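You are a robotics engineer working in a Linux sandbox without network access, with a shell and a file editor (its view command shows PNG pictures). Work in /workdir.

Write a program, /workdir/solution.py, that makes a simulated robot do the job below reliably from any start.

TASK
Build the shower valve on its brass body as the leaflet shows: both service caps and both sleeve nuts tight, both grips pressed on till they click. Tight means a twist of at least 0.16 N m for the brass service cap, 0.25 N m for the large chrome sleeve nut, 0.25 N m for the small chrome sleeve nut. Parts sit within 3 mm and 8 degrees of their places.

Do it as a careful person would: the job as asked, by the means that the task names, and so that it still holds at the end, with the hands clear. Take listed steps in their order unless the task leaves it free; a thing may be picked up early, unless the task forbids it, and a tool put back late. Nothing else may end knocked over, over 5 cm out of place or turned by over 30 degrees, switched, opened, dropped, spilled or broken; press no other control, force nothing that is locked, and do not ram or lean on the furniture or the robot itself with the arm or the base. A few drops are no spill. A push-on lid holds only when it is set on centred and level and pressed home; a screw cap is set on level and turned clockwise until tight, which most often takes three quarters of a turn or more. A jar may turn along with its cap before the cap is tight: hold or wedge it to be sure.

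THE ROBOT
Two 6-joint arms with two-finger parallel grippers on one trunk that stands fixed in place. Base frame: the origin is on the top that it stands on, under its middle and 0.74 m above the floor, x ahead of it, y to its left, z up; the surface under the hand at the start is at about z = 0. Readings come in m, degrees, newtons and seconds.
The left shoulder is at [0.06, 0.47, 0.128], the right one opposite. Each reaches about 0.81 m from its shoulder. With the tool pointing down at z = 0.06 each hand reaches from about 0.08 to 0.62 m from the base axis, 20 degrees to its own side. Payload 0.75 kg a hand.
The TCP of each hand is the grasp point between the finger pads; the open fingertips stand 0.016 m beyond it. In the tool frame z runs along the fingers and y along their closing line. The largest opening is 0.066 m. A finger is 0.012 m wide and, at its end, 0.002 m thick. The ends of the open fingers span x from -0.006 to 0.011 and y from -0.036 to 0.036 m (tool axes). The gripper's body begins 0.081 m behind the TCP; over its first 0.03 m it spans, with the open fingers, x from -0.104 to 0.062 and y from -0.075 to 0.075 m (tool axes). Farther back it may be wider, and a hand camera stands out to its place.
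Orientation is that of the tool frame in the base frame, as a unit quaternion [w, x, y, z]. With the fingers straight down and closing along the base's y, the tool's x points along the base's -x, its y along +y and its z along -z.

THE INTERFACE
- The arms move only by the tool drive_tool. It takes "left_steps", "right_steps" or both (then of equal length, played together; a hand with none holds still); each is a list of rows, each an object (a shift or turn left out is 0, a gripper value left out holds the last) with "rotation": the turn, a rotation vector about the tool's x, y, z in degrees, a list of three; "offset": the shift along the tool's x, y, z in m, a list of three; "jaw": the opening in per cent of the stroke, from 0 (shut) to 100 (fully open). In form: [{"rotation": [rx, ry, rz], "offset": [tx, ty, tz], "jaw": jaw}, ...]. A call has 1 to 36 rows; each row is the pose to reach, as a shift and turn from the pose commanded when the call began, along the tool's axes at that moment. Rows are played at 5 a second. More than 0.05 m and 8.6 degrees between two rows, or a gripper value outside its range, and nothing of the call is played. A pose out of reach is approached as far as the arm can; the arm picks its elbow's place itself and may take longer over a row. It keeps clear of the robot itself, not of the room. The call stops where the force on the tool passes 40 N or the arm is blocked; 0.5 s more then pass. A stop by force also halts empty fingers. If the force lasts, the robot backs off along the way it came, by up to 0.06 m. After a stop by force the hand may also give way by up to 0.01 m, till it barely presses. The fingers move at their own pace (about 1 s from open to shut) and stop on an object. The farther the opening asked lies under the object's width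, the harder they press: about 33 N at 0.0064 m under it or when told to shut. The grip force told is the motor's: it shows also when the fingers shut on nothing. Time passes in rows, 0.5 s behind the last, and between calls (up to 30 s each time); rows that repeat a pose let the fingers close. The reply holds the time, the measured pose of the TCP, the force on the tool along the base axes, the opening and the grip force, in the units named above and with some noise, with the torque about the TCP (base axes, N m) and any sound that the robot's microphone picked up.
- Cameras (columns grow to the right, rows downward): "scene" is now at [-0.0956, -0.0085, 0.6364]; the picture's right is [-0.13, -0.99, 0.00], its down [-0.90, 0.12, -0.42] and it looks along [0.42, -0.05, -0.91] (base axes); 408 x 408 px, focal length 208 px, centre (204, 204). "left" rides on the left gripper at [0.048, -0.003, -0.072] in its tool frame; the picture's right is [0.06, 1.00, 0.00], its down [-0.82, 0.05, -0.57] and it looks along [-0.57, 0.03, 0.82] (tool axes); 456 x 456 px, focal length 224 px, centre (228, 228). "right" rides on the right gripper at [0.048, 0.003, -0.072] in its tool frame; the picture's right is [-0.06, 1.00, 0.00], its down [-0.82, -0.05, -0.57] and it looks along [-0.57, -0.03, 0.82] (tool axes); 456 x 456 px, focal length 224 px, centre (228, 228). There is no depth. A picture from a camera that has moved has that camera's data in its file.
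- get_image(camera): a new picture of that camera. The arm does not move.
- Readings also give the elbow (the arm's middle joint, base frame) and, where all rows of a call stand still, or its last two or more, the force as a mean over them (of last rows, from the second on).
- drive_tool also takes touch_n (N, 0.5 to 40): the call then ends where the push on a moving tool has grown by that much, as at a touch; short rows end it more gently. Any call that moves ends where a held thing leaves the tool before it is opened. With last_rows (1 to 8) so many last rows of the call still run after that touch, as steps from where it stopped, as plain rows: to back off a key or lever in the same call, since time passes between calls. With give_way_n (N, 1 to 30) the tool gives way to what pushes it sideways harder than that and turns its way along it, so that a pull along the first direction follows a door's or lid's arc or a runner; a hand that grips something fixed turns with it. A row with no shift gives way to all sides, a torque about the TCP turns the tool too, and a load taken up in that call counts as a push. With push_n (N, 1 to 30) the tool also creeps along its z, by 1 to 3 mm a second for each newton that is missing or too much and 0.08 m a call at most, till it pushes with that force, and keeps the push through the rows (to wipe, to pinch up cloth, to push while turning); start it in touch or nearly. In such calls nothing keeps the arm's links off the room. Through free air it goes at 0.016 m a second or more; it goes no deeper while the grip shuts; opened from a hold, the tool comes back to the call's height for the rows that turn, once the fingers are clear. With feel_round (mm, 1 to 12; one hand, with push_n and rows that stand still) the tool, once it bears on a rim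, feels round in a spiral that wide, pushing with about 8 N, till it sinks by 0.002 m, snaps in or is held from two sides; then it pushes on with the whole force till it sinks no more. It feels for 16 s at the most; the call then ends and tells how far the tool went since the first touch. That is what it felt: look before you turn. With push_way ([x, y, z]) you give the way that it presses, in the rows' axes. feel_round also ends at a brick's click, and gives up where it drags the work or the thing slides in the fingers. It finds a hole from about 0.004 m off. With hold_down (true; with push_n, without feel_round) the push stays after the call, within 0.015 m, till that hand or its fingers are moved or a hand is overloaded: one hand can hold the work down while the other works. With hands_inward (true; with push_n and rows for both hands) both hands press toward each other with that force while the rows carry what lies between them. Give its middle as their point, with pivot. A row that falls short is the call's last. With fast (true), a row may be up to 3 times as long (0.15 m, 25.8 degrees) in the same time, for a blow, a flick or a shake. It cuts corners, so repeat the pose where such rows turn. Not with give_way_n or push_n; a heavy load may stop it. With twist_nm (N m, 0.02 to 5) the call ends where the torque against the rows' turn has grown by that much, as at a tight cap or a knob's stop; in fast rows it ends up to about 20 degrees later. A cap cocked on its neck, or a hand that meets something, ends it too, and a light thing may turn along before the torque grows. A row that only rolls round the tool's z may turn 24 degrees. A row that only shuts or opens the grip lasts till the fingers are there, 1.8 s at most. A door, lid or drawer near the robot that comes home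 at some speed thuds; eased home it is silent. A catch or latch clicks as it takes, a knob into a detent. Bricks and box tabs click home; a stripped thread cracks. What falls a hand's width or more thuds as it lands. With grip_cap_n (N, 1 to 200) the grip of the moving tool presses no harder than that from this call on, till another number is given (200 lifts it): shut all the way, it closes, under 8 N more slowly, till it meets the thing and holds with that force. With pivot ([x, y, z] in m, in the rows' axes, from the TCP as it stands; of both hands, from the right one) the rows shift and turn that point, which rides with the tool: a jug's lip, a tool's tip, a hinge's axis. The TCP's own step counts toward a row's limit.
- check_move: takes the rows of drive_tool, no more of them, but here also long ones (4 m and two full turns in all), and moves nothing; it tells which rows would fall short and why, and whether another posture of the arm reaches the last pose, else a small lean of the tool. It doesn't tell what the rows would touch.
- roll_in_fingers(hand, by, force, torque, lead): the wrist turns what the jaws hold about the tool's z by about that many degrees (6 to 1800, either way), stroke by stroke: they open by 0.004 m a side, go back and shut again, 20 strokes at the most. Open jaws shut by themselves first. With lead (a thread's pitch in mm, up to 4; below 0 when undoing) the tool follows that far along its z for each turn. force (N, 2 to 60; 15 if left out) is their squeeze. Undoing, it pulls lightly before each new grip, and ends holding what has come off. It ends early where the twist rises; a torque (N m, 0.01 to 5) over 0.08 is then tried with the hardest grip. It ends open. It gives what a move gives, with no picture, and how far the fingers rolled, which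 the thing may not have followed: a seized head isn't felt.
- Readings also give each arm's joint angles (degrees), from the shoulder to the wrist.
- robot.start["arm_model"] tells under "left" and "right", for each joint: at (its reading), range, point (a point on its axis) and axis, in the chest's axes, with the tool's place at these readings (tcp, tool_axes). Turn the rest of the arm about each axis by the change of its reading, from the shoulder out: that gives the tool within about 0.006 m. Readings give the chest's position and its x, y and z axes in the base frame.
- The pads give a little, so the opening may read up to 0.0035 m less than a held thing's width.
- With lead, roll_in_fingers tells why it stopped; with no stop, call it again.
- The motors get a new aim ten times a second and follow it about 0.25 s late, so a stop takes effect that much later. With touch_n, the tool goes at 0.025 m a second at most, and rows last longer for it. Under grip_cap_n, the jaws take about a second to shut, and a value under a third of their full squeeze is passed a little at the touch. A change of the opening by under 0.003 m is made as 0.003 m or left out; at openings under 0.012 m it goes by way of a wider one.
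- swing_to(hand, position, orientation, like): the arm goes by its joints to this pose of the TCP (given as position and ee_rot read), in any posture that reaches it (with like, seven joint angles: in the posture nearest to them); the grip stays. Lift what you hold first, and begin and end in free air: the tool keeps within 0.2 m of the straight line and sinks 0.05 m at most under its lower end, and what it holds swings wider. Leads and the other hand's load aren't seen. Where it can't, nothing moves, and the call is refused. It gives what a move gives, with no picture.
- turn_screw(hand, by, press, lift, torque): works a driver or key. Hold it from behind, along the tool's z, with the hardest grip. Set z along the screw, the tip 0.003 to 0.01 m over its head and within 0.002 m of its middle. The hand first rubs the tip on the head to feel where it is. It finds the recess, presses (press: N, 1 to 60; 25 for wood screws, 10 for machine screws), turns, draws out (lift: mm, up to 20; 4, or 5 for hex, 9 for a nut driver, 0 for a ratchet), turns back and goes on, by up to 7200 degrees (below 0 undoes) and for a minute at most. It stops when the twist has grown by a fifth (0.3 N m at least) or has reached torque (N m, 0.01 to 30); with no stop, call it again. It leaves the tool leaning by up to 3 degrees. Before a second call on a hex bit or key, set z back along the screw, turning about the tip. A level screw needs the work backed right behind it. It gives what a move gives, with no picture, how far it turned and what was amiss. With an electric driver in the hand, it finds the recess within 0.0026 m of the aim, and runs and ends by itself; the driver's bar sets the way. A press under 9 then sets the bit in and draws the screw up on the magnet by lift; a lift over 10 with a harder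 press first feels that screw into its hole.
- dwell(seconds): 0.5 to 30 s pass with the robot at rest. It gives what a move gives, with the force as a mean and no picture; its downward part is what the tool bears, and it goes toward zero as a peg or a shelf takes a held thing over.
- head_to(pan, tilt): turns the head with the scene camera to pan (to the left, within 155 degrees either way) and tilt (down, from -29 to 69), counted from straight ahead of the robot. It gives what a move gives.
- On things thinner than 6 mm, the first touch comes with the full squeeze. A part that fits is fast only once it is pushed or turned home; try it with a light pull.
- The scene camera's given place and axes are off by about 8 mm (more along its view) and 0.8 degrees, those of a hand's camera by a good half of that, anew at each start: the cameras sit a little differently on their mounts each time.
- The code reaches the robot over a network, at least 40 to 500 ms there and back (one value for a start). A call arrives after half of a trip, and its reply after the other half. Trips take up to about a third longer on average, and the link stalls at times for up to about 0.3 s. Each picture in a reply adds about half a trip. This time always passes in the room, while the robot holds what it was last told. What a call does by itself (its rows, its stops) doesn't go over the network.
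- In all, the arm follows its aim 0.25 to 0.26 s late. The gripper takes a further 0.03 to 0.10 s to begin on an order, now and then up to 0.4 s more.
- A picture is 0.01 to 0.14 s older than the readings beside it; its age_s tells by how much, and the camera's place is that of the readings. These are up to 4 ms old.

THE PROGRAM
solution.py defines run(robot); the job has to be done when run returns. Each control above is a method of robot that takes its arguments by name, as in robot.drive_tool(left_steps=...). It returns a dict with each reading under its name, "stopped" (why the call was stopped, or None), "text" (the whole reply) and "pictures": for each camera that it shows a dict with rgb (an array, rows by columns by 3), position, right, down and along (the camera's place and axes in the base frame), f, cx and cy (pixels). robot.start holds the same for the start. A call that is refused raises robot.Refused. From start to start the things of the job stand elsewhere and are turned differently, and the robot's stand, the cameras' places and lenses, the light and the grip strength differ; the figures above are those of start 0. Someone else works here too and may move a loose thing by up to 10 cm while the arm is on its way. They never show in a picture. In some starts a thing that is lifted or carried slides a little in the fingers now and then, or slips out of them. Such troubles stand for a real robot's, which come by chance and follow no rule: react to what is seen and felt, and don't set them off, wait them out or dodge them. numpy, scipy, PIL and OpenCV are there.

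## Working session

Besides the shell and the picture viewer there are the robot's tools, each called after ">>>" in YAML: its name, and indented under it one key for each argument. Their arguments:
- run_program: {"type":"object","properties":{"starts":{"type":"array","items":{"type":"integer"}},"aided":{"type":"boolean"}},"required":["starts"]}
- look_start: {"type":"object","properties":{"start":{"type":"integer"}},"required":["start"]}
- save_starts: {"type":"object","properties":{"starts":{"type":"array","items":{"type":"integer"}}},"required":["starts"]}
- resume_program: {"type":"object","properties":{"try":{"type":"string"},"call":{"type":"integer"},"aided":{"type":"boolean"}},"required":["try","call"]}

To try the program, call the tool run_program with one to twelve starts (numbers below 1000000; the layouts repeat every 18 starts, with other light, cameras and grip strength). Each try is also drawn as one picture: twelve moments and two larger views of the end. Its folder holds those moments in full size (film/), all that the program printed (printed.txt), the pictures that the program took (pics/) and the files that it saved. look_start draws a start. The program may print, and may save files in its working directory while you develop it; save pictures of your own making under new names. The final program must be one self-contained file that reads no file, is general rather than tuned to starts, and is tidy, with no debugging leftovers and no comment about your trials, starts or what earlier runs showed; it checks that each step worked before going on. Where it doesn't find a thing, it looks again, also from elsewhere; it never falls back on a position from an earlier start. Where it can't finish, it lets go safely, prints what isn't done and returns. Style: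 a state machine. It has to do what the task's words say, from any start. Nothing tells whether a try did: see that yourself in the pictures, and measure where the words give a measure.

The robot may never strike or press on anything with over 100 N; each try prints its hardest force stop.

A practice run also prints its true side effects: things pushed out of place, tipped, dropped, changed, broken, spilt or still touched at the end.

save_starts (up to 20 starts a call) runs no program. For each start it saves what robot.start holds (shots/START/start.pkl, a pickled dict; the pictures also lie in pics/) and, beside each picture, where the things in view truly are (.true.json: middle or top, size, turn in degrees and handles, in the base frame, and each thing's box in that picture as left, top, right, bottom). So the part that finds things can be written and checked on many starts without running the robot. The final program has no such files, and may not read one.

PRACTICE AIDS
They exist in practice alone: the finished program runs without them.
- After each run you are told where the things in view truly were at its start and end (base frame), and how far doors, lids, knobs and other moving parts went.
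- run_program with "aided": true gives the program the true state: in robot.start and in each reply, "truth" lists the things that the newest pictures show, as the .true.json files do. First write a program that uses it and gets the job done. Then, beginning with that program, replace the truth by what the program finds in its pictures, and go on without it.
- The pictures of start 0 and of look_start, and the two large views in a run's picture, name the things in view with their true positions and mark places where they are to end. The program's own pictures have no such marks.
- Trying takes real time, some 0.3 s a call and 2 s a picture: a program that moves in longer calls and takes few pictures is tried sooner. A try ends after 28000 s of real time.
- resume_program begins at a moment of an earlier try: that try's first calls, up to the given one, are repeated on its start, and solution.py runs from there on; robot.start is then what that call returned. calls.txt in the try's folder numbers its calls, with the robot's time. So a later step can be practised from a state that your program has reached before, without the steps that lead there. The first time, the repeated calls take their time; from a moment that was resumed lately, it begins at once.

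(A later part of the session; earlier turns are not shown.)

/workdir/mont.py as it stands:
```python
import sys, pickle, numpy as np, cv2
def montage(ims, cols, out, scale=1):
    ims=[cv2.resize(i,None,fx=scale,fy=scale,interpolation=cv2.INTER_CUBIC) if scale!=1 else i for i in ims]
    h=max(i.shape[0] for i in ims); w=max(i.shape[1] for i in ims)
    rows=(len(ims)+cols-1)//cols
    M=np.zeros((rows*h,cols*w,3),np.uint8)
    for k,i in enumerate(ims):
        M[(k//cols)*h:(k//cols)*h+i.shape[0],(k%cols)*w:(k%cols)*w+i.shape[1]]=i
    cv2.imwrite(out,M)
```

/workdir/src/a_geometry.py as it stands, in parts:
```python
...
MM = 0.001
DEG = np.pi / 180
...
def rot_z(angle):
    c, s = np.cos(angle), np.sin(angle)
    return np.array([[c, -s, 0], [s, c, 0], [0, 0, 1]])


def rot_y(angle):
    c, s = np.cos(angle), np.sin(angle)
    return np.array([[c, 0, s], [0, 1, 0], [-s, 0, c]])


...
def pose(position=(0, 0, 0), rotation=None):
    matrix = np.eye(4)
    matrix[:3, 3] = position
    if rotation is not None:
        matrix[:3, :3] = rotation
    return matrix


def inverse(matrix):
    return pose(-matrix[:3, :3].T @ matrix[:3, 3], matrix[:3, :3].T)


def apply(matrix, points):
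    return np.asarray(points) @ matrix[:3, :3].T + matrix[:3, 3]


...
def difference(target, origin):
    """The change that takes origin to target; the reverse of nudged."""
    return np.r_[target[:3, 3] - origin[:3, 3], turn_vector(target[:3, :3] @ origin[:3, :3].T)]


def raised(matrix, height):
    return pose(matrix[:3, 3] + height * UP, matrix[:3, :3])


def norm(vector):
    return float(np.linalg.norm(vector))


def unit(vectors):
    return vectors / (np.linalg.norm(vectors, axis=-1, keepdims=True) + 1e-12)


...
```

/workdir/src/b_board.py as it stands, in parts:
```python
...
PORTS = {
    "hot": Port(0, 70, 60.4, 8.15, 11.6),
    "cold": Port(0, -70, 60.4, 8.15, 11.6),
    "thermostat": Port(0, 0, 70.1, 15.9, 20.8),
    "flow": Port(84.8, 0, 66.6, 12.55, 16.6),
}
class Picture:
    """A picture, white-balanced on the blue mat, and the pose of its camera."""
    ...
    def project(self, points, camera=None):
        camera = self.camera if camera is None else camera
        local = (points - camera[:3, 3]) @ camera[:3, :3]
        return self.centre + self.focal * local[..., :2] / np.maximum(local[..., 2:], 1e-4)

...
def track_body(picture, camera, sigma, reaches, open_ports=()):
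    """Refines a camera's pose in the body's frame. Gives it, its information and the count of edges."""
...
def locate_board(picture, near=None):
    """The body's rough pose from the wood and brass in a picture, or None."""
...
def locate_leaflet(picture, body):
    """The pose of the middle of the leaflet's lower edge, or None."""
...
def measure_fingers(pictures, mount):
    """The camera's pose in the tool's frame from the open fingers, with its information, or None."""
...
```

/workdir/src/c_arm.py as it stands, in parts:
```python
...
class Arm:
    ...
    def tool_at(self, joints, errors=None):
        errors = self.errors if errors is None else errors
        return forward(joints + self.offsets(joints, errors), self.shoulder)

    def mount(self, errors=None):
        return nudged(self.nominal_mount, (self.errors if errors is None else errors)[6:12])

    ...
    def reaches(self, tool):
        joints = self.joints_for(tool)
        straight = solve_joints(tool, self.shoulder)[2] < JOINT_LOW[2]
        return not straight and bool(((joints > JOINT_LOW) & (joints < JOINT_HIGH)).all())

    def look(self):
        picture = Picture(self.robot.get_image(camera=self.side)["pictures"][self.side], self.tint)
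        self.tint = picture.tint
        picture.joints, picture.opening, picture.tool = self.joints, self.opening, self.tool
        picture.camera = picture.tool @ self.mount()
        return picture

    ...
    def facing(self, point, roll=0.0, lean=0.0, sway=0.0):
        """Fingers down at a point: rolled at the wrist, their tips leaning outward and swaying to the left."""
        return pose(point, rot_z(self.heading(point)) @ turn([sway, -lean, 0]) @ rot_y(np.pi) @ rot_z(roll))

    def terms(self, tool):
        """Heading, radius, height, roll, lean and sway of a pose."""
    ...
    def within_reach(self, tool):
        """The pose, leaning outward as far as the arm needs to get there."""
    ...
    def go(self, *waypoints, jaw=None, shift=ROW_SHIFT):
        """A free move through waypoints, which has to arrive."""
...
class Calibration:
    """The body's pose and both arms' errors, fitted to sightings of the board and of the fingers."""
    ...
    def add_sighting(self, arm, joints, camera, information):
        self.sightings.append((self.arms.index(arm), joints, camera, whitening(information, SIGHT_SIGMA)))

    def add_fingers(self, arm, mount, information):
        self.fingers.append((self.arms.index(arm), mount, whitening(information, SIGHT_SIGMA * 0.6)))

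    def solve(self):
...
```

View /workdir/v/a.png

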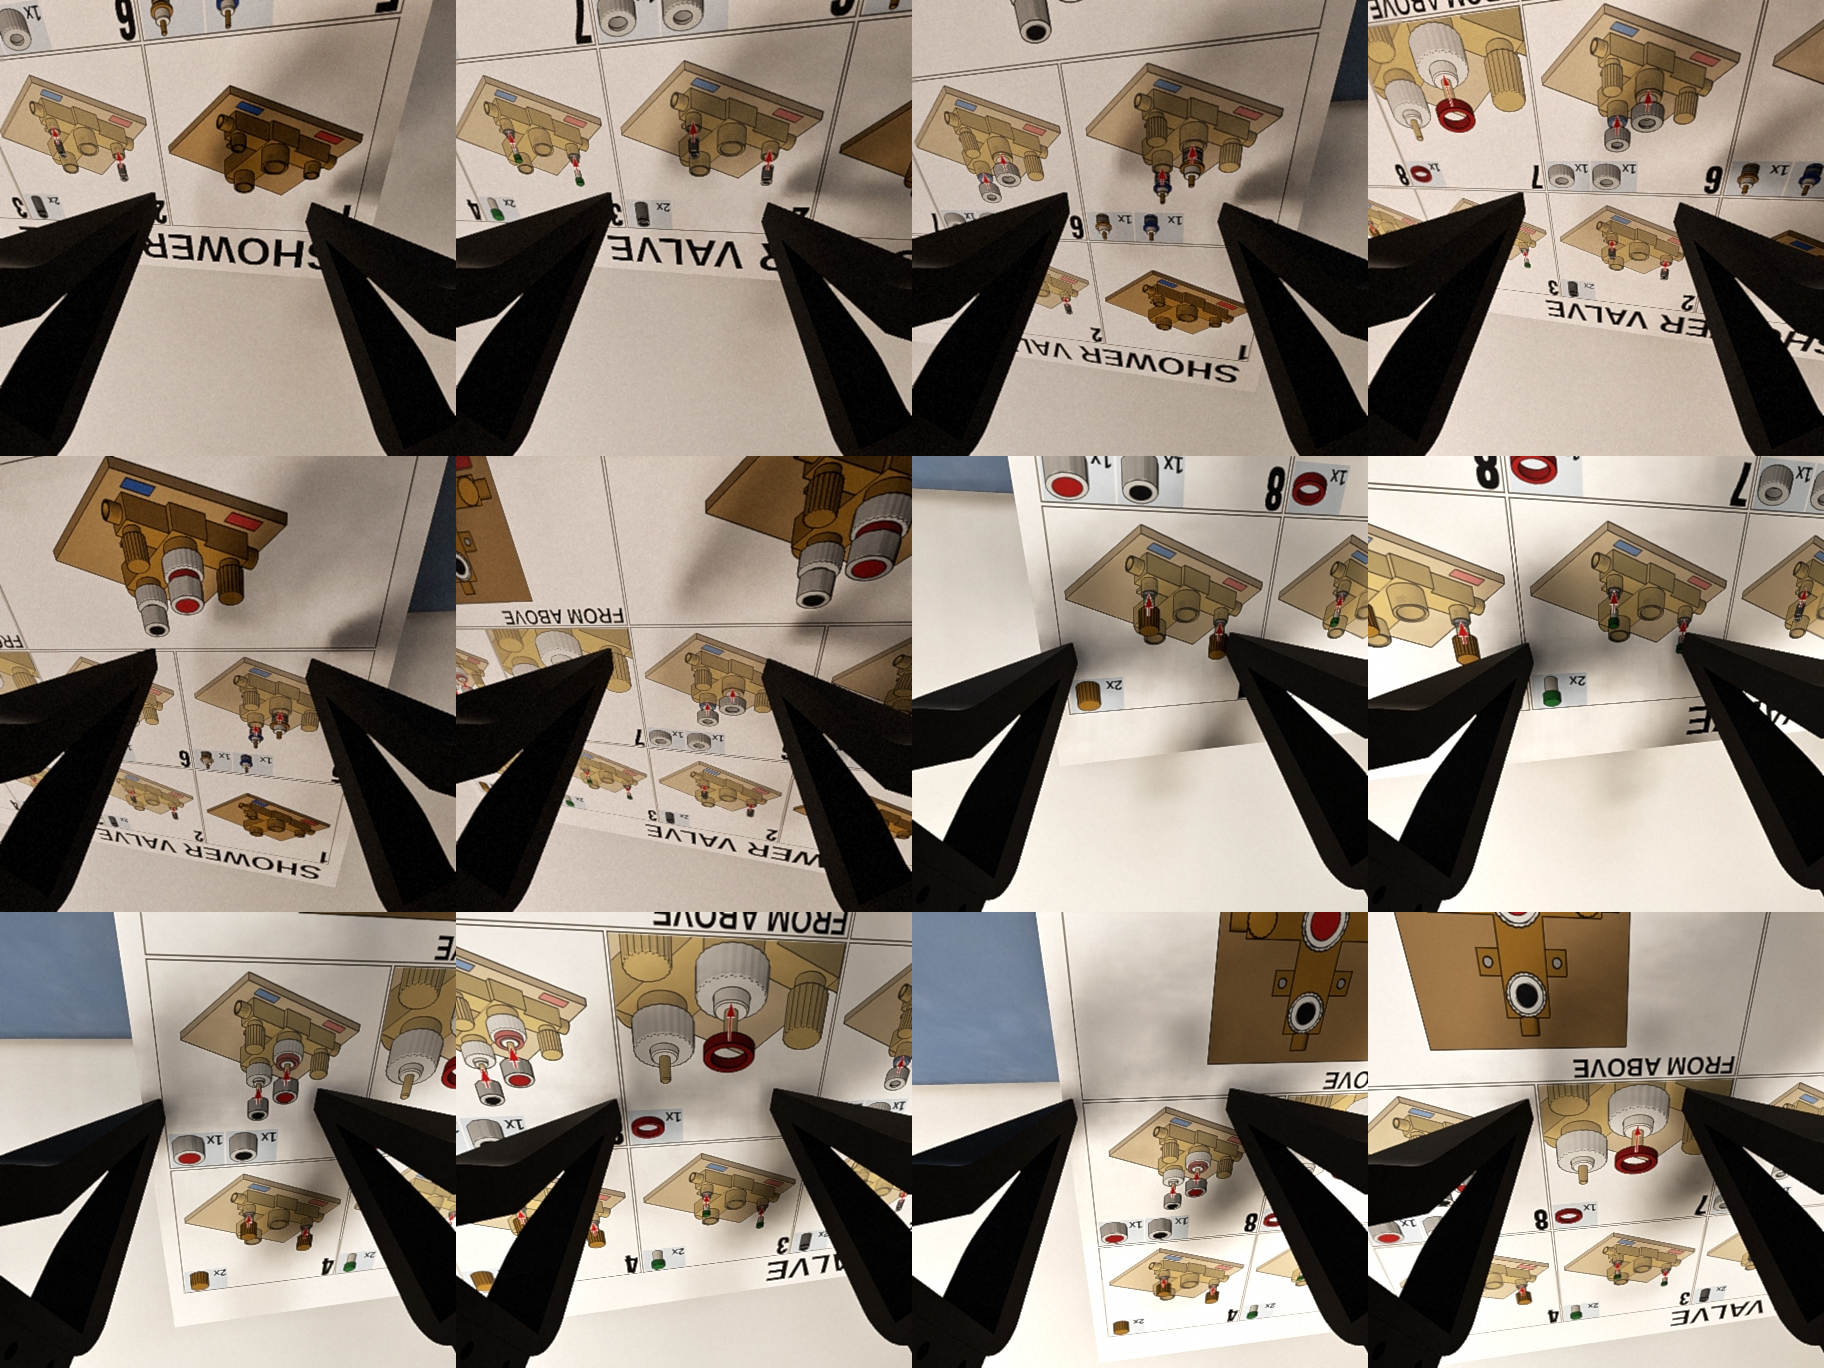

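View /workdir/v/b.png

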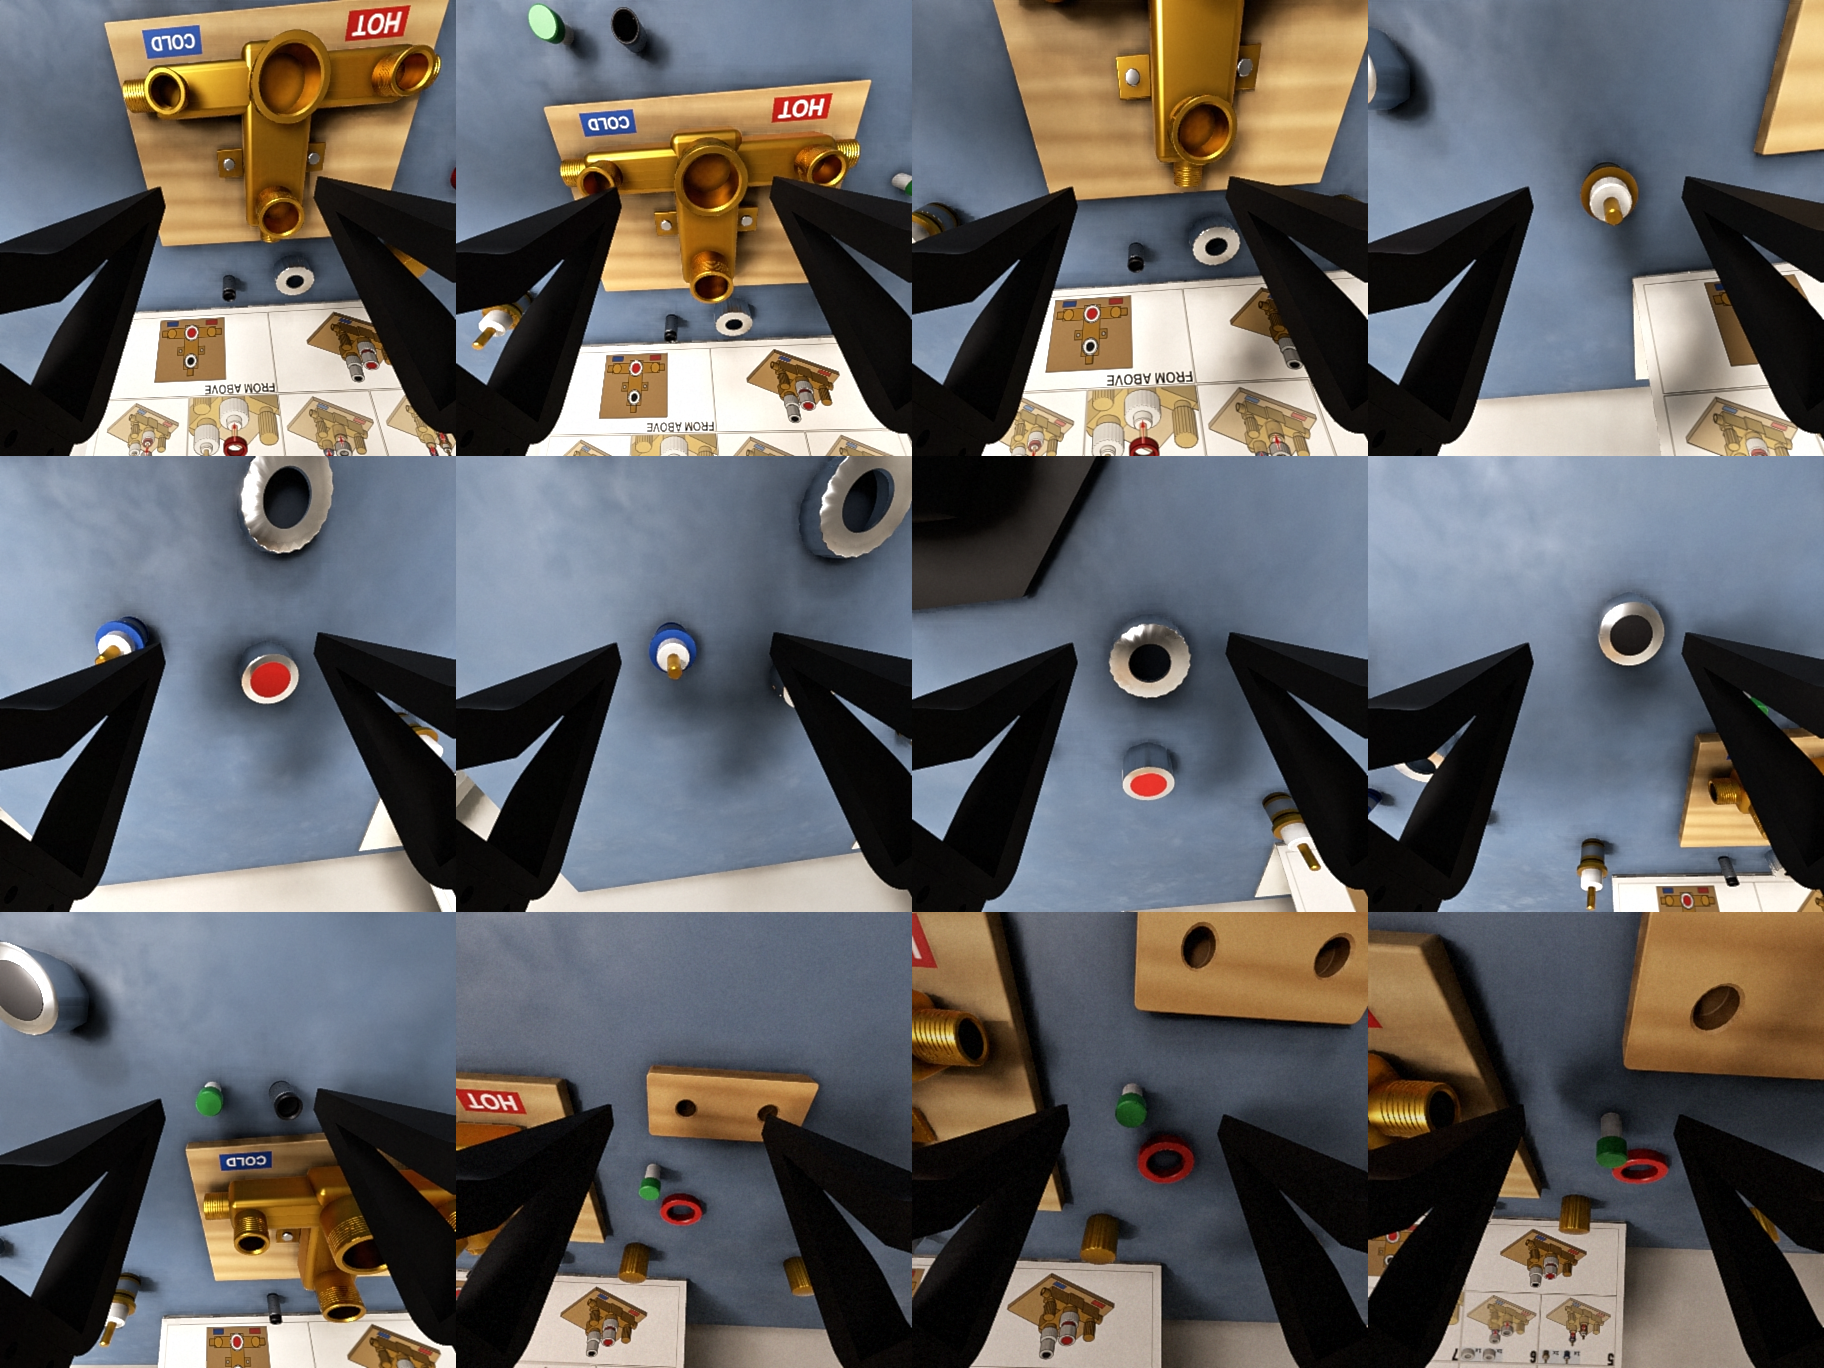

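```bash
cd /workdir && ls runs/006_start0; cat runs/006_start0/calls.txt | cut -c1-150 | tail -25; cat runs/006_start0/printed.txt
```

```text
calls.txt
film
film.png
log.pkl
pics
printed.txt
solution.py
14 27.9 s drive_tool
15 28.1 s get_image
16 32.6 s drive_tool
17 32.7 s get_image
18 36.2 s drive_tool
19 40.3 s drive_tool
20 40.5 s get_image
21 43.8 s drive_tool
22 44.0 s get_image
23 46.3 s drive_tool
24 46.5 s get_image
25 50.4 s drive_tool
26 50.5 s get_image
27 54.1 s drive_tool
28 54.3 s get_image
29 57.0 s drive_tool
30 57.2 s get_image
31 61.8 s drive_tool
32 62.0 s get_image
33 65.6 s drive_tool
34 69.3 s drive_tool
35 71.4 s drive_tool
36 73.5 s drive_tool
37 75.5 s drive_tool
38 75.7 s get_image
body [256.   2.   0.] leaflet (array([512.,  -3.,   0.]), np.float64(0.0))
left 0 230 [-5.27  2.1  -3.82] [-0.49 -1.2  -0.08] [-63.78  15.26  69.5   -0.03  85.24   0.38]
left 1 281 [-2.64 -2.13  1.22] [-0.61 -0.5   0.07] [-70.01  36.7   41.17   7.61 103.86 -74.73]
left 2 213 [ 1.51 -0.89  0.15] [ 0.14  0.13 -0.1 ] [ -63.51   27.54   64.36   -1.08   85.65 -109.25]
left 3 191 [-1.02 -2.21 -1.59] [ 0.33 -0.09  0.09] [-55.27  42.69  33.55 -13.19 108.53 -14.34]
left 4 187 [-1.4  -0.42  0.26] [ 0.01 -0.09 -0.06] [-63.61  38.69  43.42  -1.11 100.4   60.88]
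left 5 185 [-1.63 -0.37  0.06] [ 0.09 -0.14 -0.03] [-70.46  20.5   77.     8.67  74.12 102.01]
left 6 205 [-0.96 -0.47  0.39] [-0.08 -0.13  0.  ] [-62.72 -33.01 133.85  -2.04  38.06   2.57]
[-0.49  0.13  0.17  1.38 -1.41 -0.88  2.95 -1.66  1.44  0.17  0.23 -0.51 -0.01 -0.01  0.11 -0.03] [257.91   0.38   0.08]
right 0 291 [32.94  1.84  5.42] [-0.49  5.59  0.17] [63.92 15.56 69.77 -0.26 84.7  -0.08]
right 1 269 [ 1.59 -3.92  0.52] [ 0.69 -0.07 -0.27] [ 73.4   35.12  45.73 -13.13  97.41  75.31]
right 2 203 [ 0.04 -1.36 -0.73] [-0.08 -0.11 -0.03] [ 67.04  27.89  65.82  -4.73  80.12 110.75]
right 3 221 [-1.49  0.85 -1.33] [-0.28 -0.1   0.04] [ 58.73  41.21  38.07   7.3  101.59  16.  ]
right 4 186 [-1.7  -0.71 -0.02] [ 0.2   0.11 -0.07] [ 66.71  38.29  45.66  -4.36  94.86 -58.72]
right 5 172 [-0.31 -1.11  0.68] [0.38 0.24 0.12] [ 73.57  20.87  77.82 -14.42  69.06 -99.45]
right 6 248 [1.45 0.68 2.34] [-0.01  0.63  0.54] [ 66.45 -31.96 133.81  -4.04  34.21  -0.12]
[-2.23 -0.79  0.77  4.28  3.09 -0.88 -0.6  -5.53  0.18 -0.62  0.32  0.13  0.01 -0.17  0.63 -0.74] [251.55  -0.39  -0.91]
t 46.90993523597717
green ch [-0.15 -2.09  5.21] [ 0.15  0.52  0.39  0.12 -0.36  0.17]
green ch [0.45 0.74 0.1 ] [-0.03  0.74  0.09  0.25 -0.01  0.15]
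green ch [-0.35 -0.25 -0.42] [ 0.01  0.63  0.16  0.31 -0.1  -0.29]
Traceback (most recent call last):
  File "solution.py", line 713, in run
    arm.go(raised(arm.tool,0.03),raised(tool,0.03),tool); keep(arm,arm.look(),'side',truth=t)
                                 ~~~~~~^^^^^^^^^^^
  File "solution.py", line 64, in raised
    return pose(matrix[:3, 3] + height * UP, matrix[:3, :3])
                ~~~~~~^^^^^^^
TypeError: 'NoneType' object is not subscriptable
```

```bash
cd /workdir && cat > src/dev_base.py <<'EOF'

import pickle, time, io, os
np.set_printoptions(precision=2,suppress=True,linewidth=200)
LOG=[]
G=globals()
class P(pickle.Pickler):
    def persistent_id(self,o):
        if o is G.get('ROBOT'): return 'ROBOT'
        if isinstance(o,type) and G.get(o.__name__) is o and o.__module__==__name__: return 'class:'+o.__name__
        for table in ('KINDS','PORTS'):
            for k,v in G.get(table,{}).items():
                if v is o: return table+':'+k
class U(pickle.Unpickler):
    def persistent_load(self,p):
        if p=='ROBOT': return G.get('ROBOT')
        a,b=p.split(':'); return G[b] if a=='class' else G[a][b]
def dump(o,path):
    with open(path,'wb') as f: P(f).dump(o)
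def load(path):
    with open(path,'rb') as f: return U(f).load()
def small(pic):
    return dict({k:v for k,v in pic.__dict__.items() if k in('tint','size','focal','centre','camera','joints','opening','tool')},rgb=np.clip(pic.rgb,0,255).round().astype(np.uint8))
def big(d):
    p=Picture.__new__(Picture); p.__dict__.update(d); p.rgb=d['rgb'].astype(np.float32); return p
def keep(arm,pic,tag,**kw):
    LOG.append(dict(side=arm.side,tag=tag,pic=small(pic),mount=arm.mount(),**kw))
EOF
cat > src/dev_cal.py <<'EOF'
def view_of(arm,target,distance,roll,lean=0,sway=0,ray=-0.2):
    ray=unit(np.array([ray,0,1.0])); eye=arm.nominal_mount[:3,3]
    for extra in np.arange(0,60,2)*DEG:
        tool=arm.facing(target,roll,lean+extra,sway)
        tool[:3,3]-=tool[:3,:3]@(eye+ray*distance)
        if arm.reaches(tool) and arm.reaches(raised(tool,0.02)): return tool
park=lambda a:a.facing(np.array([0.30,0.45*a.sign,0.22]))
def calibrate(robot):
    arms=[Arm(robot,'left'),Arm(robot,'right')]
    for a in arms: a.go(park(a))
    scene=Picture(robot.get_image(camera='scene')['pictures']['scene'])
    body=locate_board(scene); leaf=locate_leaflet(scene,body)
    cal=Calibration(arms,body)
    for arm in arms:
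        pics=[]
        for k,(dist,roll,lean,sway) in enumerate([(0.30,0,10,0),(0.26,-70,0,8),(0.23,-110,5,0),(0.25,-20,-8,-12),(0.24,60,0,0),(0.23,110,12,8),(0.36,0,42,0)]):
            target=apply(cal.body,[0.03,0,0.012])
            arm.go(view_of(arm,target,dist,roll*DEG*arm.sign,lean*DEG,sway*DEG*arm.sign))
            pic=arm.look(); pics.append(pic)
            body=locate_board(pic,cal.body) if k==0 else cal.body
            c0=inverse(body)@pic.camera
            cam,info,n=track_body(pic,c0,[0.02]*3+[4*DEG]*3,(25,15,8,4,3,2),PORTS)
            keep(arm,pic,'cal',cam=cam,info=info,n=n)
            if n>40: cal.add_sighting(arm,pic.joints,cam,info)
            if k==2: cal.add_fingers(arm,*measure_fingers(pics,arm.nominal_mount))
            cal.solve()
        print(arm.errors/np.r_[[DEG]*6,[MM]*3,[DEG]*7],cal.place/[MM,MM,DEG])
        arm.go(park(arm))
    return arms,cal
EOF
cat > src/dev_photo.py <<'EOF'
def run(robot):
    G['ROBOT']=robot
    print(os.getcwd(), os.path.exists('/workdir/src'))
    arms,cal=calibrate(robot)
    truth={}
    dump((arms,cal,robot.start['truth']),'state.pkl'); print('snap',arms[1].reply['time_s'])
    things=list(robot.start['truth'])
    things.append(dict(name='green check valve',centre=[0.17,-0.088,0.014],size=[.016,.016,.028]))
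    try:
        for arm in arms:
            for t in things:
                c=np.array(t['centre'])
                if t['name'] in('leaflet','check valve holder'): continue
                if (c[1]>0.1)!=(arm.sign>0) or abs(c[1])<0.1: continue
                for roll,lean,sway in [(0,25,0),(90,0,-25),(-90,0,25),(90,0,25),(-90,0,-25)]:
                    tool=view_of(arm,c,0.135,roll*DEG,lean*DEG,sway*DEG,-0.6)
                    if tool is None or arm.terms(tool)[4]>(lean+6)*DEG or tool[2,3]<0.04: continue
                    local=apply(inverse(cal.body),np.array([tool[:3,3],apply(tool,[0.06,0,-0.08])]))
                    if ((local[:,0]>-0.1)&(np.abs(local[:,1])<0.16)&(local[:,0]<0.19)).any() or tool[0,3]>0.46: continue
                    try:
                        arm.go(arm.within_reach(raised(tool,0.1)),tool); keep(arm,arm.look(),'side',truth=t); print(t['name'],roll,sway)
                        arm.go(arm.within_reach(raised(arm.tool,0.1)))
                        break
                    except Trouble as e: print(e)
            arm.go(park(arm))
        # the hands seen by each other
        L,R=arms
        for roll in (0,90):
            L.go(pose([0.3,0.06,0.2],rot_y(np.pi)@rot_z(roll*DEG*-1)))
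            R.go(R.facing(np.array([0.25,-0.14,0.2]),0,45*DEG)); keep(R,R.look(),'hand',other=L.tool)
    finally:
        pickle.dump(dict(log=LOG,body=cal.body),open('log.pkl','wb'))
EOF
cat src/a_geometry.py src/b_board.py src/c_arm.py src/dev_base.py src/dev_cal.py src/dev_photo.py > solution.py
```

```text
(no output)
```

>>> run_program:
  starts: [0]
  aided: true

```text
start 0: the program ran to its end; ended at 131 s after 68 calls; force stops 0; side effects: none; picture: runs/007_start0/film.png
truly, at the start (base frame, m): mesh strainer middle [0.458, -0.046, 0.015], turned 143.0 degrees; mesh strainer middle [0.175, -0.043, 0.015], turned -142.0 degrees; green check valve middle [0.287, 0.17, 0.014], turned 65.0 degrees; thermostat cartridge middle [0.406, -0.228, 0.033], turned -110.0 degrees; flow cartridge middle [0.276, -0.472, 0.029], turned 129.0 degrees; red stop ring middle [0.337, 0.196, 0.005], turned -92.0 degrees; brass service cap middle [0.428, 0.146, 0.017], turned -79.0 degrees; brass service cap middle [0.442, 0.349, 0.017], turned -107.0 degrees; large chrome sleeve nut middle [0.208, -0.358, 0.011], turned -17.0 degrees; temperature grip middle [0.319, -0.369, 0.014], turned 153.0 degrees; small chrome sleeve nut middle [0.447, 0.03, 0.011], turned 177.0 degrees; flow grip middle [0.105, -0.172, 0.014], turned -29.0 degrees; check valve holder middle [0.22, 0.22, 0.007], turned -90.0 degrees; leaflet middle [0.599, 0.0, 0.133], turned -90.0 degrees
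truly, at the end (base frame, m): mesh strainer middle [0.458, -0.046, 0.015], turned 143.0 degrees; mesh strainer middle [0.175, -0.043, 0.015], turned -142.0 degrees; green check valve middle [0.287, 0.17, 0.014], turned 65.0 degrees; thermostat cartridge middle [0.406, -0.228, 0.033], turned -110.0 degrees; flow cartridge middle [0.276, -0.472, 0.029], turned 129.0 degrees; red stop ring middle [0.337, 0.196, 0.005], turned -92.0 degrees; brass service cap middle [0.428, 0.146, 0.017], turned -79.0 degrees; brass service cap middle [0.442, 0.349, 0.017], turned -107.0 degrees; large chrome sleeve nut middle [0.208, -0.358, 0.011], turned -17.0 degrees; temperature grip middle [0.319, -0.369, 0.014], turned 153.0 degrees; small chrome sleeve nut middle [0.447, 0.03, 0.011], turned 177.0 degrees; flow grip middle [0.105, -0.172, 0.014], turned -29.0 degrees; check valve holder middle [0.22, 0.22, 0.007], turned -90.0 degrees; leaflet middle [0.599, 0.0, 0.133], turned -90.0 degrees
/workdir/runs/007_start0 True
[-0.49  0.11  0.05  1.39 -1.35 -0.85  3.01 -1.68  1.47  0.17  0.23 -0.52 -0.01  0.01  0.24 -0.13] [257.88   0.46   0.06]
[-2.19 -0.92  0.77  4.26  3.09 -0.86 -0.67 -5.61  0.14 -0.61  0.32  0.13  0.03 -0.15  0.43 -0.98] [251.42  -0.53  -0.92]
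snap 65.6
green check valve 0 0
red stop ring 90 25
brass service cap 0 0
brass service cap 0 0
thermostat cartridge 0 0
flow cartridge 0 0
large chrome sleeve nut 90 -25
temperature grip 0 0
flow grip 0 0
```

```bash
cd /workdir && cat > lib.py <<'EOF'
import glob,sys
from mont import montage
for f in sorted(glob.glob('/workdir/src/[a-z]_*.py')): exec(compile(open(f).read(),f,'exec'))
exec(open('/workdir/src/dev_base.py').read())
def bgr(p): 
    r=p['rgb'] if isinstance(p,dict) else p.rgb
    return np.ascontiguousarray(np.clip(r,0,255).astype(np.uint8)[...,::-1])
def crop(p,point,half,scale,camera=None):
    c=p.project(np.array(point,float),camera); 
    M=np.array([[scale,0,(half-c[0])*scale],[0,scale,(half-c[1])*scale]])
    im=cv2.warpAffine(bgr(p),M,(2*half*scale,2*half*scale),flags=cv2.INTER_CUBIC)
    return im,(lambda px:np.asarray(px)@M[:,:2].T+M[:,2])
def dots(im,px,col=(0,255,255),r=1):
    for q in np.asarray(px).reshape(-1,2):
        if np.isfinite(q).all() and abs(q).max()<1e4: cv2.circle(im,(int(q[0]*16),int(q[1]*16)),int(r*16),col,-1,cv2.LINE_AA,4)
EOF
cat > t1.py <<'EOF'
exec(open('lib.py').read())
D=pickle.load(open('runs/007_start0/log.pkl','rb'))
ims=[]
for e in D['log']:
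    if e['tag']!='side': continue
    p=big(e['pic']); t=e['truth']; c=np.array(t['centre'])
    im,f=crop(p,c,60,4)
    a=np.linspace(0,2*np.pi,40); ring=np.c_[np.cos(a),np.sin(a),0*a]*t['size'][0]/2
    for z in (0,t['size'][2]): dots(im,f(p.project(ring+[c[0],c[1],z])),r=0.7)
    ims.append(cv2.convertScaleAbs(im[::-1,::-1],alpha=1.3))
montage(ims,3,'v/a.png')
montage([bgr(e['pic'])[::-1,::-1] for e in D['log'] if e['tag']=='hand'],2,'v/b.png',2)
EOF
python3 t1.py
```

```text
(no output)
```

View /workdir/v/a.png

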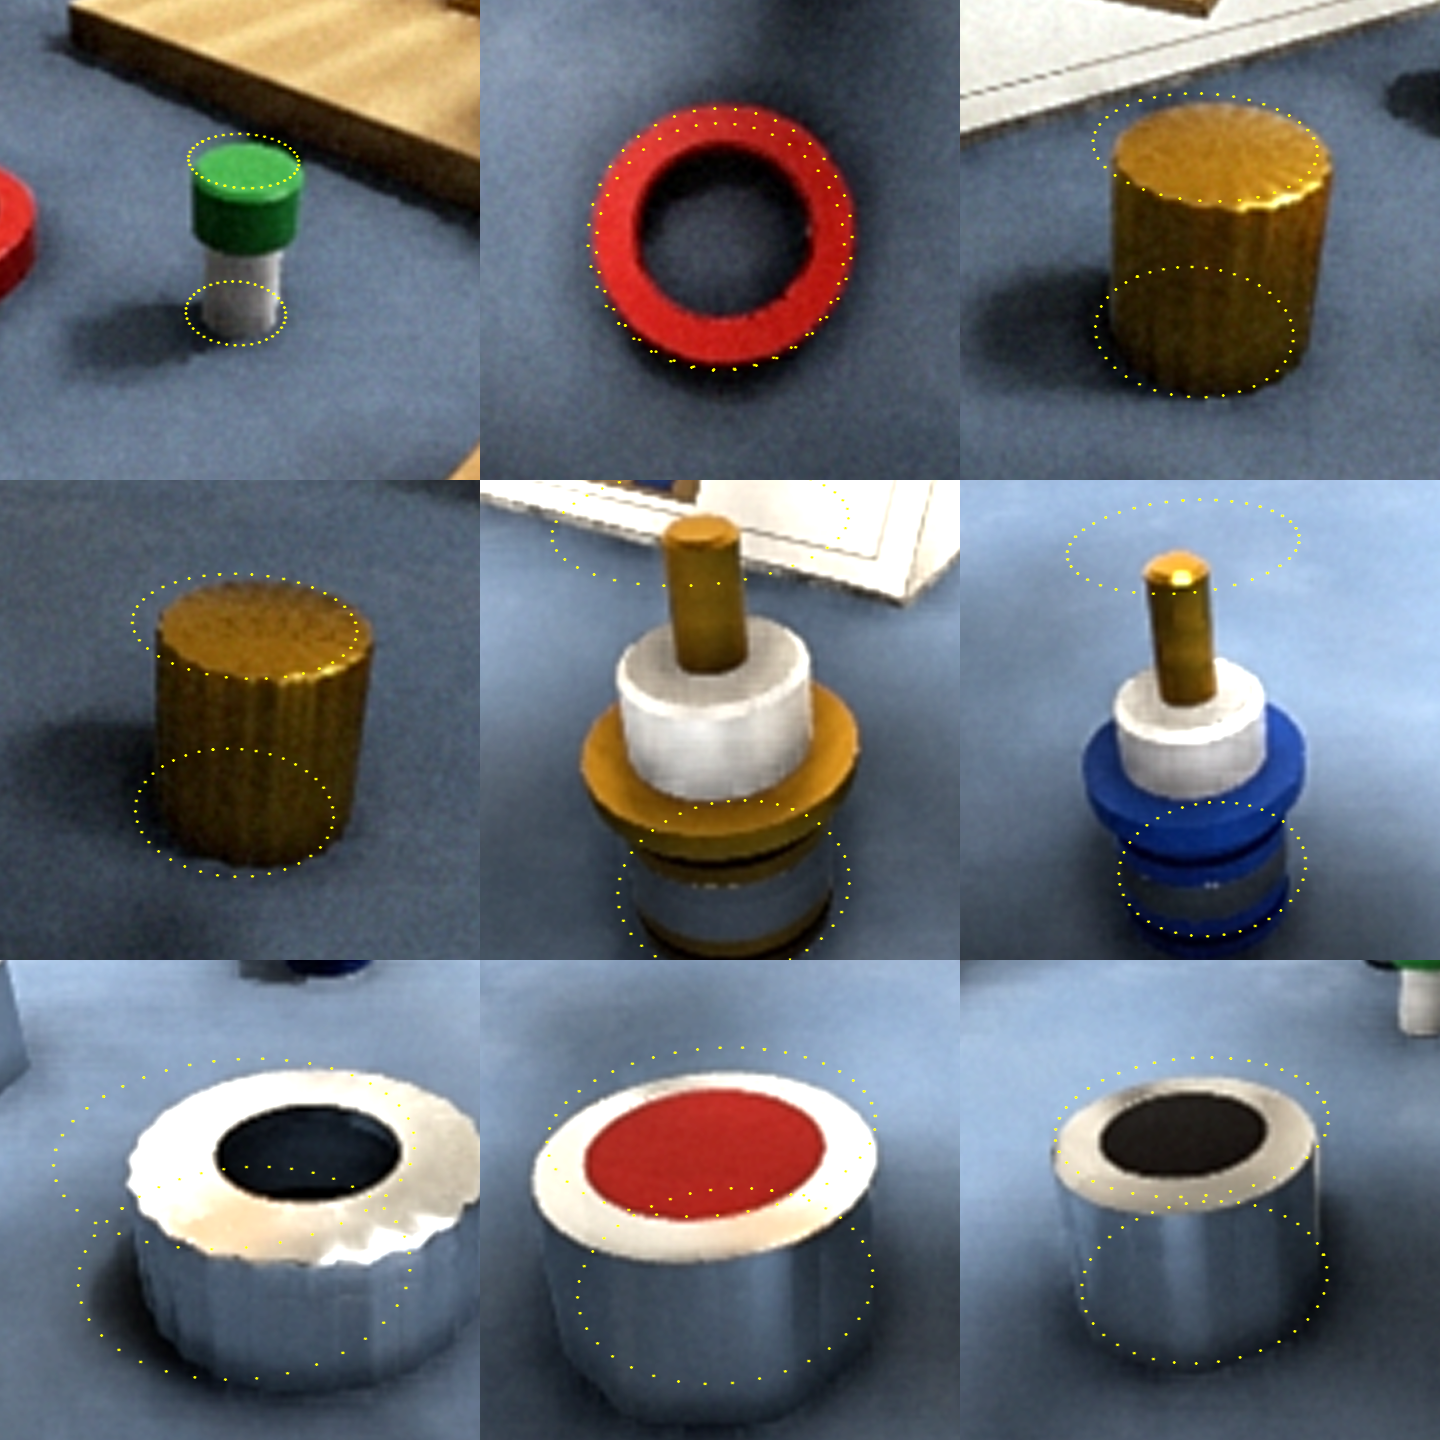

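View /workdir/v/b.png

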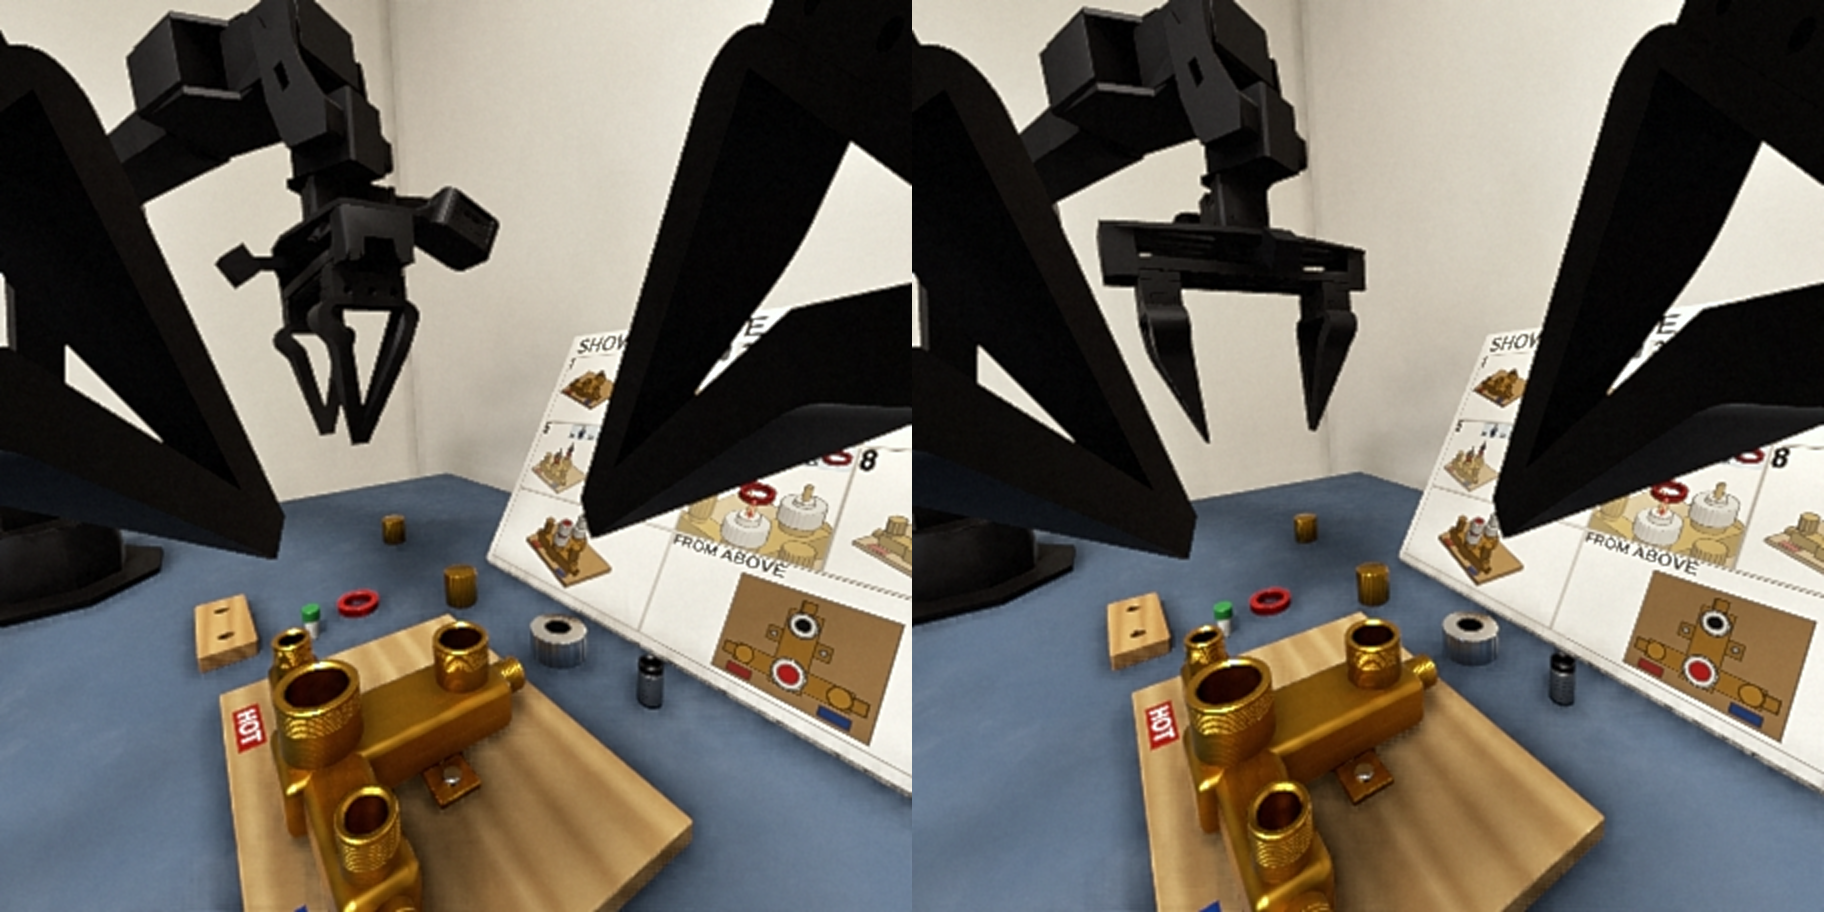

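```bash
cd /workdir && cat > t2.py <<'EOF'
exec(open('lib.py').read())
G['ROBOT']=None
arms,cal,truth=load('runs/007_start0/state.pkl')
D=pickle.load(open('runs/007_start0/log.pkl','rb'))
U_=np.r_[[DEG]*6,[MM]*3,[DEG]*7]
def report():
    print(cal.place/[MM,MM,DEG]); 
    for a in arms: print(a.errors/U_)
    for i,j,c,w in cal.sightings:
        d=difference(inverse(cal.body)@arms[i].tool_at(j)@arms[i].mount(),c); print(i,d/np.r_[[MM]*3,[DEG]*3],round(norm(w@d),1),j/DEG)
report()
# more sightings from the side pictures
for e in D['log']:
    if e['tag']=='cal': continue
    p=big(e['pic']); c0=inverse(cal.body)@p.camera
    cam,info,n=track_body(p,c0,[0.01]*3+[2*DEG]*3,(15,8,4,3,2),PORTS)
    print(e['side'],e['tag'],n,difference(cam,c0)/np.r_[[MM]*3,[DEG]*3],p.joints/DEG)
    if n>60: cal.add_sighting(arms[e['side']=='right'],p.joints,cam,info)
cal.solve(); report()
EOF
python3 t2.py
```

```text
[251.42  -0.53  -0.92]
[-1.19 -0.31  0.79  1.37 -1.46 -0.59  3.03 -1.54  1.65  0.18  0.24 -0.5   0.01 -0.08  0.43 -0.2 ]
[-2.19 -0.92  0.77  4.26  3.09 -0.86 -0.67 -5.61  0.14 -0.61  0.32  0.13  0.03 -0.15  0.43 -0.98]
0 [-1.03  0.04  0.28  0.04 -0.12 -0.03] 1.9 [-63.78  15.26  69.5   -0.03  85.24   0.38]
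0 [-0.59 -0.86 -0.5   0.07 -0.06 -0.01] 1.9 [-70.    36.55  41.49   7.56 103.59 -74.87]
0 [-0.21  0.09 -0.08 -0.1  -0.01  0.04] 1.0 [ -63.58   27.61   64.27   -0.84   85.64 -109.58]
0 [ 0.8  -0.12  0.72  0.04  0.17  0.03] 2.0 [-55.23  41.99  34.9  -12.98 107.39 -14.83]
0 [ 0.52 -0.25 -0.01  0.04 -0.   -0.01] 1.0 [-63.56  38.71  43.32  -1.34 100.46  60.78]
0 [ 1.08 -0.46  0.12  0.14  0.13 -0.07] 2.5 [-70.32  20.44  77.06   8.37  73.95 102.08]
0 [-0.84 -0.27 -1.01 -0.04 -0.19  0.2 ] 2.4 [-62.71 -32.68 133.41  -2.08  38.6    2.02]
1 [-1.18 -0.32  0.31  0.05 -0.06  0.05] 2.1 [63.79 15.62 69.72 -0.14 84.62 -0.27]
1 [-0.87  0.51 -0.63 -0.09 -0.04  0.23] 3.1 [ 73.45  34.94  46.13 -13.17  96.96  75.42]
1 [-0.32  0.45  0.1   0.04 -0.07 -0.13] 1.8 [ 67.04  27.88  65.74  -4.73  80.21 110.75]
1 [ 0.53  0.5   0.81 -0.    0.07  0.04] 2.0 [ 58.79  41.78  36.9    7.23 102.25  16.13]
1 [ 0.54  0.49 -0.03 -0.06  0.01  0.02] 1.3 [ 66.78  37.97  46.25  -4.6   94.38 -58.7 ]
1 [ 0.35  0.09 -0.46 -0.08 -0.03 -0.14] 1.9 [ 73.48  20.97  77.58 -14.33  69.43 -99.51]
1 [-0.28 -0.32 -0.97 -0.09 -0.45 -0.52] 6.1 [ 66.45 -31.83 133.79  -4.07  34.14   0.35]
left side 34 [-11.11   8.12  16.55   2.73   2.42   4.6 ] [-50.9   -5.49 137.23  -2.24  23.56   1.99]
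left side 27 [ 1.92 -0.84 -0.39 -0.02  0.4  -0.05] [-55.48  17.25 103.75  25.26  67.41  65.85]
left side 0 [0. 0. 0. 0. 0. 0.] [-39.45  12.7  112.24  -2.2   31.     1.62]
left side 0 [0. 0. 0. 0. 0. 0.] [-15.54  -1.39 131.93  -4.07  25.52   3.62]
right side 12 [-0.   -0.14 -0.23 -0.04 -0.11  0.07] [ 36.51   0.77 126.68  -3.32  24.72  -0.08]
right side 0 [0. 0. 0. 0. 0. 0.] [ -0.24 -45.01 163.21  -2.    34.09  -2.16]
right side 0 [0. 0. 0. 0. 0. 0.] [ 73.19  -9.06 143.78 -28.06  58.66 139.37]
right side 0 [0. 0. 0. 0. 0. 0.] [ 22.46 -23.42 155.52  -3.25  20.08  -0.6 ]
right side 57 [-6.25 -1.23  1.74  0.03 -0.27  0.23] [ 82.78 -17.78 151.36  -5.59  18.61   1.15]
right hand 204 [-0.74  0.71 -0.25 -0.13  0.36  0.41] [ 62.35 -19.6  126.92  -5.31  25.13   1.71]
right hand 203 [-0.6   0.69 -0.34 -0.02  0.43  0.37] [ 62.38 -19.56 127.03  -5.36  25.16   1.67]
[250.87  -0.42  -1.04]
[-1.24 -0.4   0.93  1.37 -1.49 -0.53  3.04 -1.51  1.68  0.19  0.24 -0.5   0.01 -0.09  0.47 -0.23]
[-2.06 -0.87  0.95  4.2   3.12 -0.6  -0.65 -5.57  0.2  -0.71  0.33  0.09  0.02 -0.21  0.56 -0.67]
0 [-1.06  0.04  0.27  0.04 -0.13 -0.03] 1.9 [-63.78  15.26  69.5   -0.03  85.24   0.38]
0 [-0.51 -0.93 -0.46  0.08 -0.05 -0.01] 1.9 [-70.    36.55  41.49   7.56 103.59 -74.87]
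0 [-0.24  0.09 -0.07 -0.09 -0.01  0.04] 1.0 [ -63.58   27.61   64.27   -0.84   85.64 -109.58]
0 [ 0.83 -0.15  0.75  0.04  0.17  0.04] 2.1 [-55.23  41.99  34.9  -12.98 107.39 -14.83]
0 [ 0.6  -0.32  0.03  0.05  0.01 -0.01] 1.2 [-63.56  38.71  43.32  -1.34 100.46  60.78]
0 [ 1.1  -0.5   0.12  0.16  0.13 -0.07] 2.6 [-70.32  20.44  77.06   8.37  73.95 102.08]
0 [-1.06 -0.34 -1.21 -0.05 -0.23  0.22] 2.8 [-62.71 -32.68 133.41  -2.08  38.6    2.02]
1 [-1.36 -0.05  0.33  0.02  0.02  0.09] 2.6 [63.79 15.62 69.72 -0.14 84.62 -0.27]
1 [-1.35  0.77 -0.63  0.01 -0.1   0.26] 3.8 [ 73.45  34.94  46.13 -13.17  96.96  75.42]
1 [-0.63  0.81  0.09  0.07 -0.16 -0.1 ] 2.6 [ 67.04  27.88  65.74  -4.73  80.21 110.75]
1 [ 0.12  1.07  0.86 -0.03  0.09  0.05] 2.5 [ 58.79  41.78  36.9    7.23 102.25  16.13]
1 [ 0.07  0.81  0.08 -0.15  0.03  0.03] 1.6 [ 66.78  37.97  46.25  -4.6   94.38 -58.7 ]
1 [ 0.04  0.19 -0.45 -0.18 -0.03 -0.13] 2.2 [ 73.48  20.97  77.58 -14.33  69.43 -99.51]
1 [ 0.14 -0.43 -1.11 -0.18 -0.24 -0.37] 4.8 [ 66.45 -31.83 133.79  -4.07  34.14   0.35]
1 [ 0.95 -0.62  0.06  0.06 -0.14 -0.24] 3.5 [ 62.35 -19.6  126.92  -5.31  25.13   1.71]
1 [ 0.81 -0.6   0.16 -0.04 -0.21 -0.21] 3.6 [ 62.38 -19.56 127.03  -5.36  25.16   1.67]
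```

```bash
cd /workdir
cat > t1.py <<'EOF'
exec(open('lib.py').read())
D=pickle.load(open('runs/007_start0/log.pkl','rb'))
ims=[]
S=[e for e in D['log'] if e['tag']=='side']
for e in (S[4],S[5]):
    p=big(e['pic']); t=e['truth']; c=np.array(t['centre'])-[0,0,0.004]
    im,f=crop(p,c,72,6)
    ims.append(cv2.convertScaleAbs(im[::-1,::-1],alpha=1.3))
e=[e for e in D['log'] if e['tag']=='hand'][0]
im,f=crop(big(e['pic']),[0.458,-0.046,0.015],18,24); ims.append(cv2.convertScaleAbs(im[::-1,::-1],alpha=1.5))
montage(ims,3,'v/a.png',0.7)
EOF
python3 t1.py
```

```text
(no output)
```

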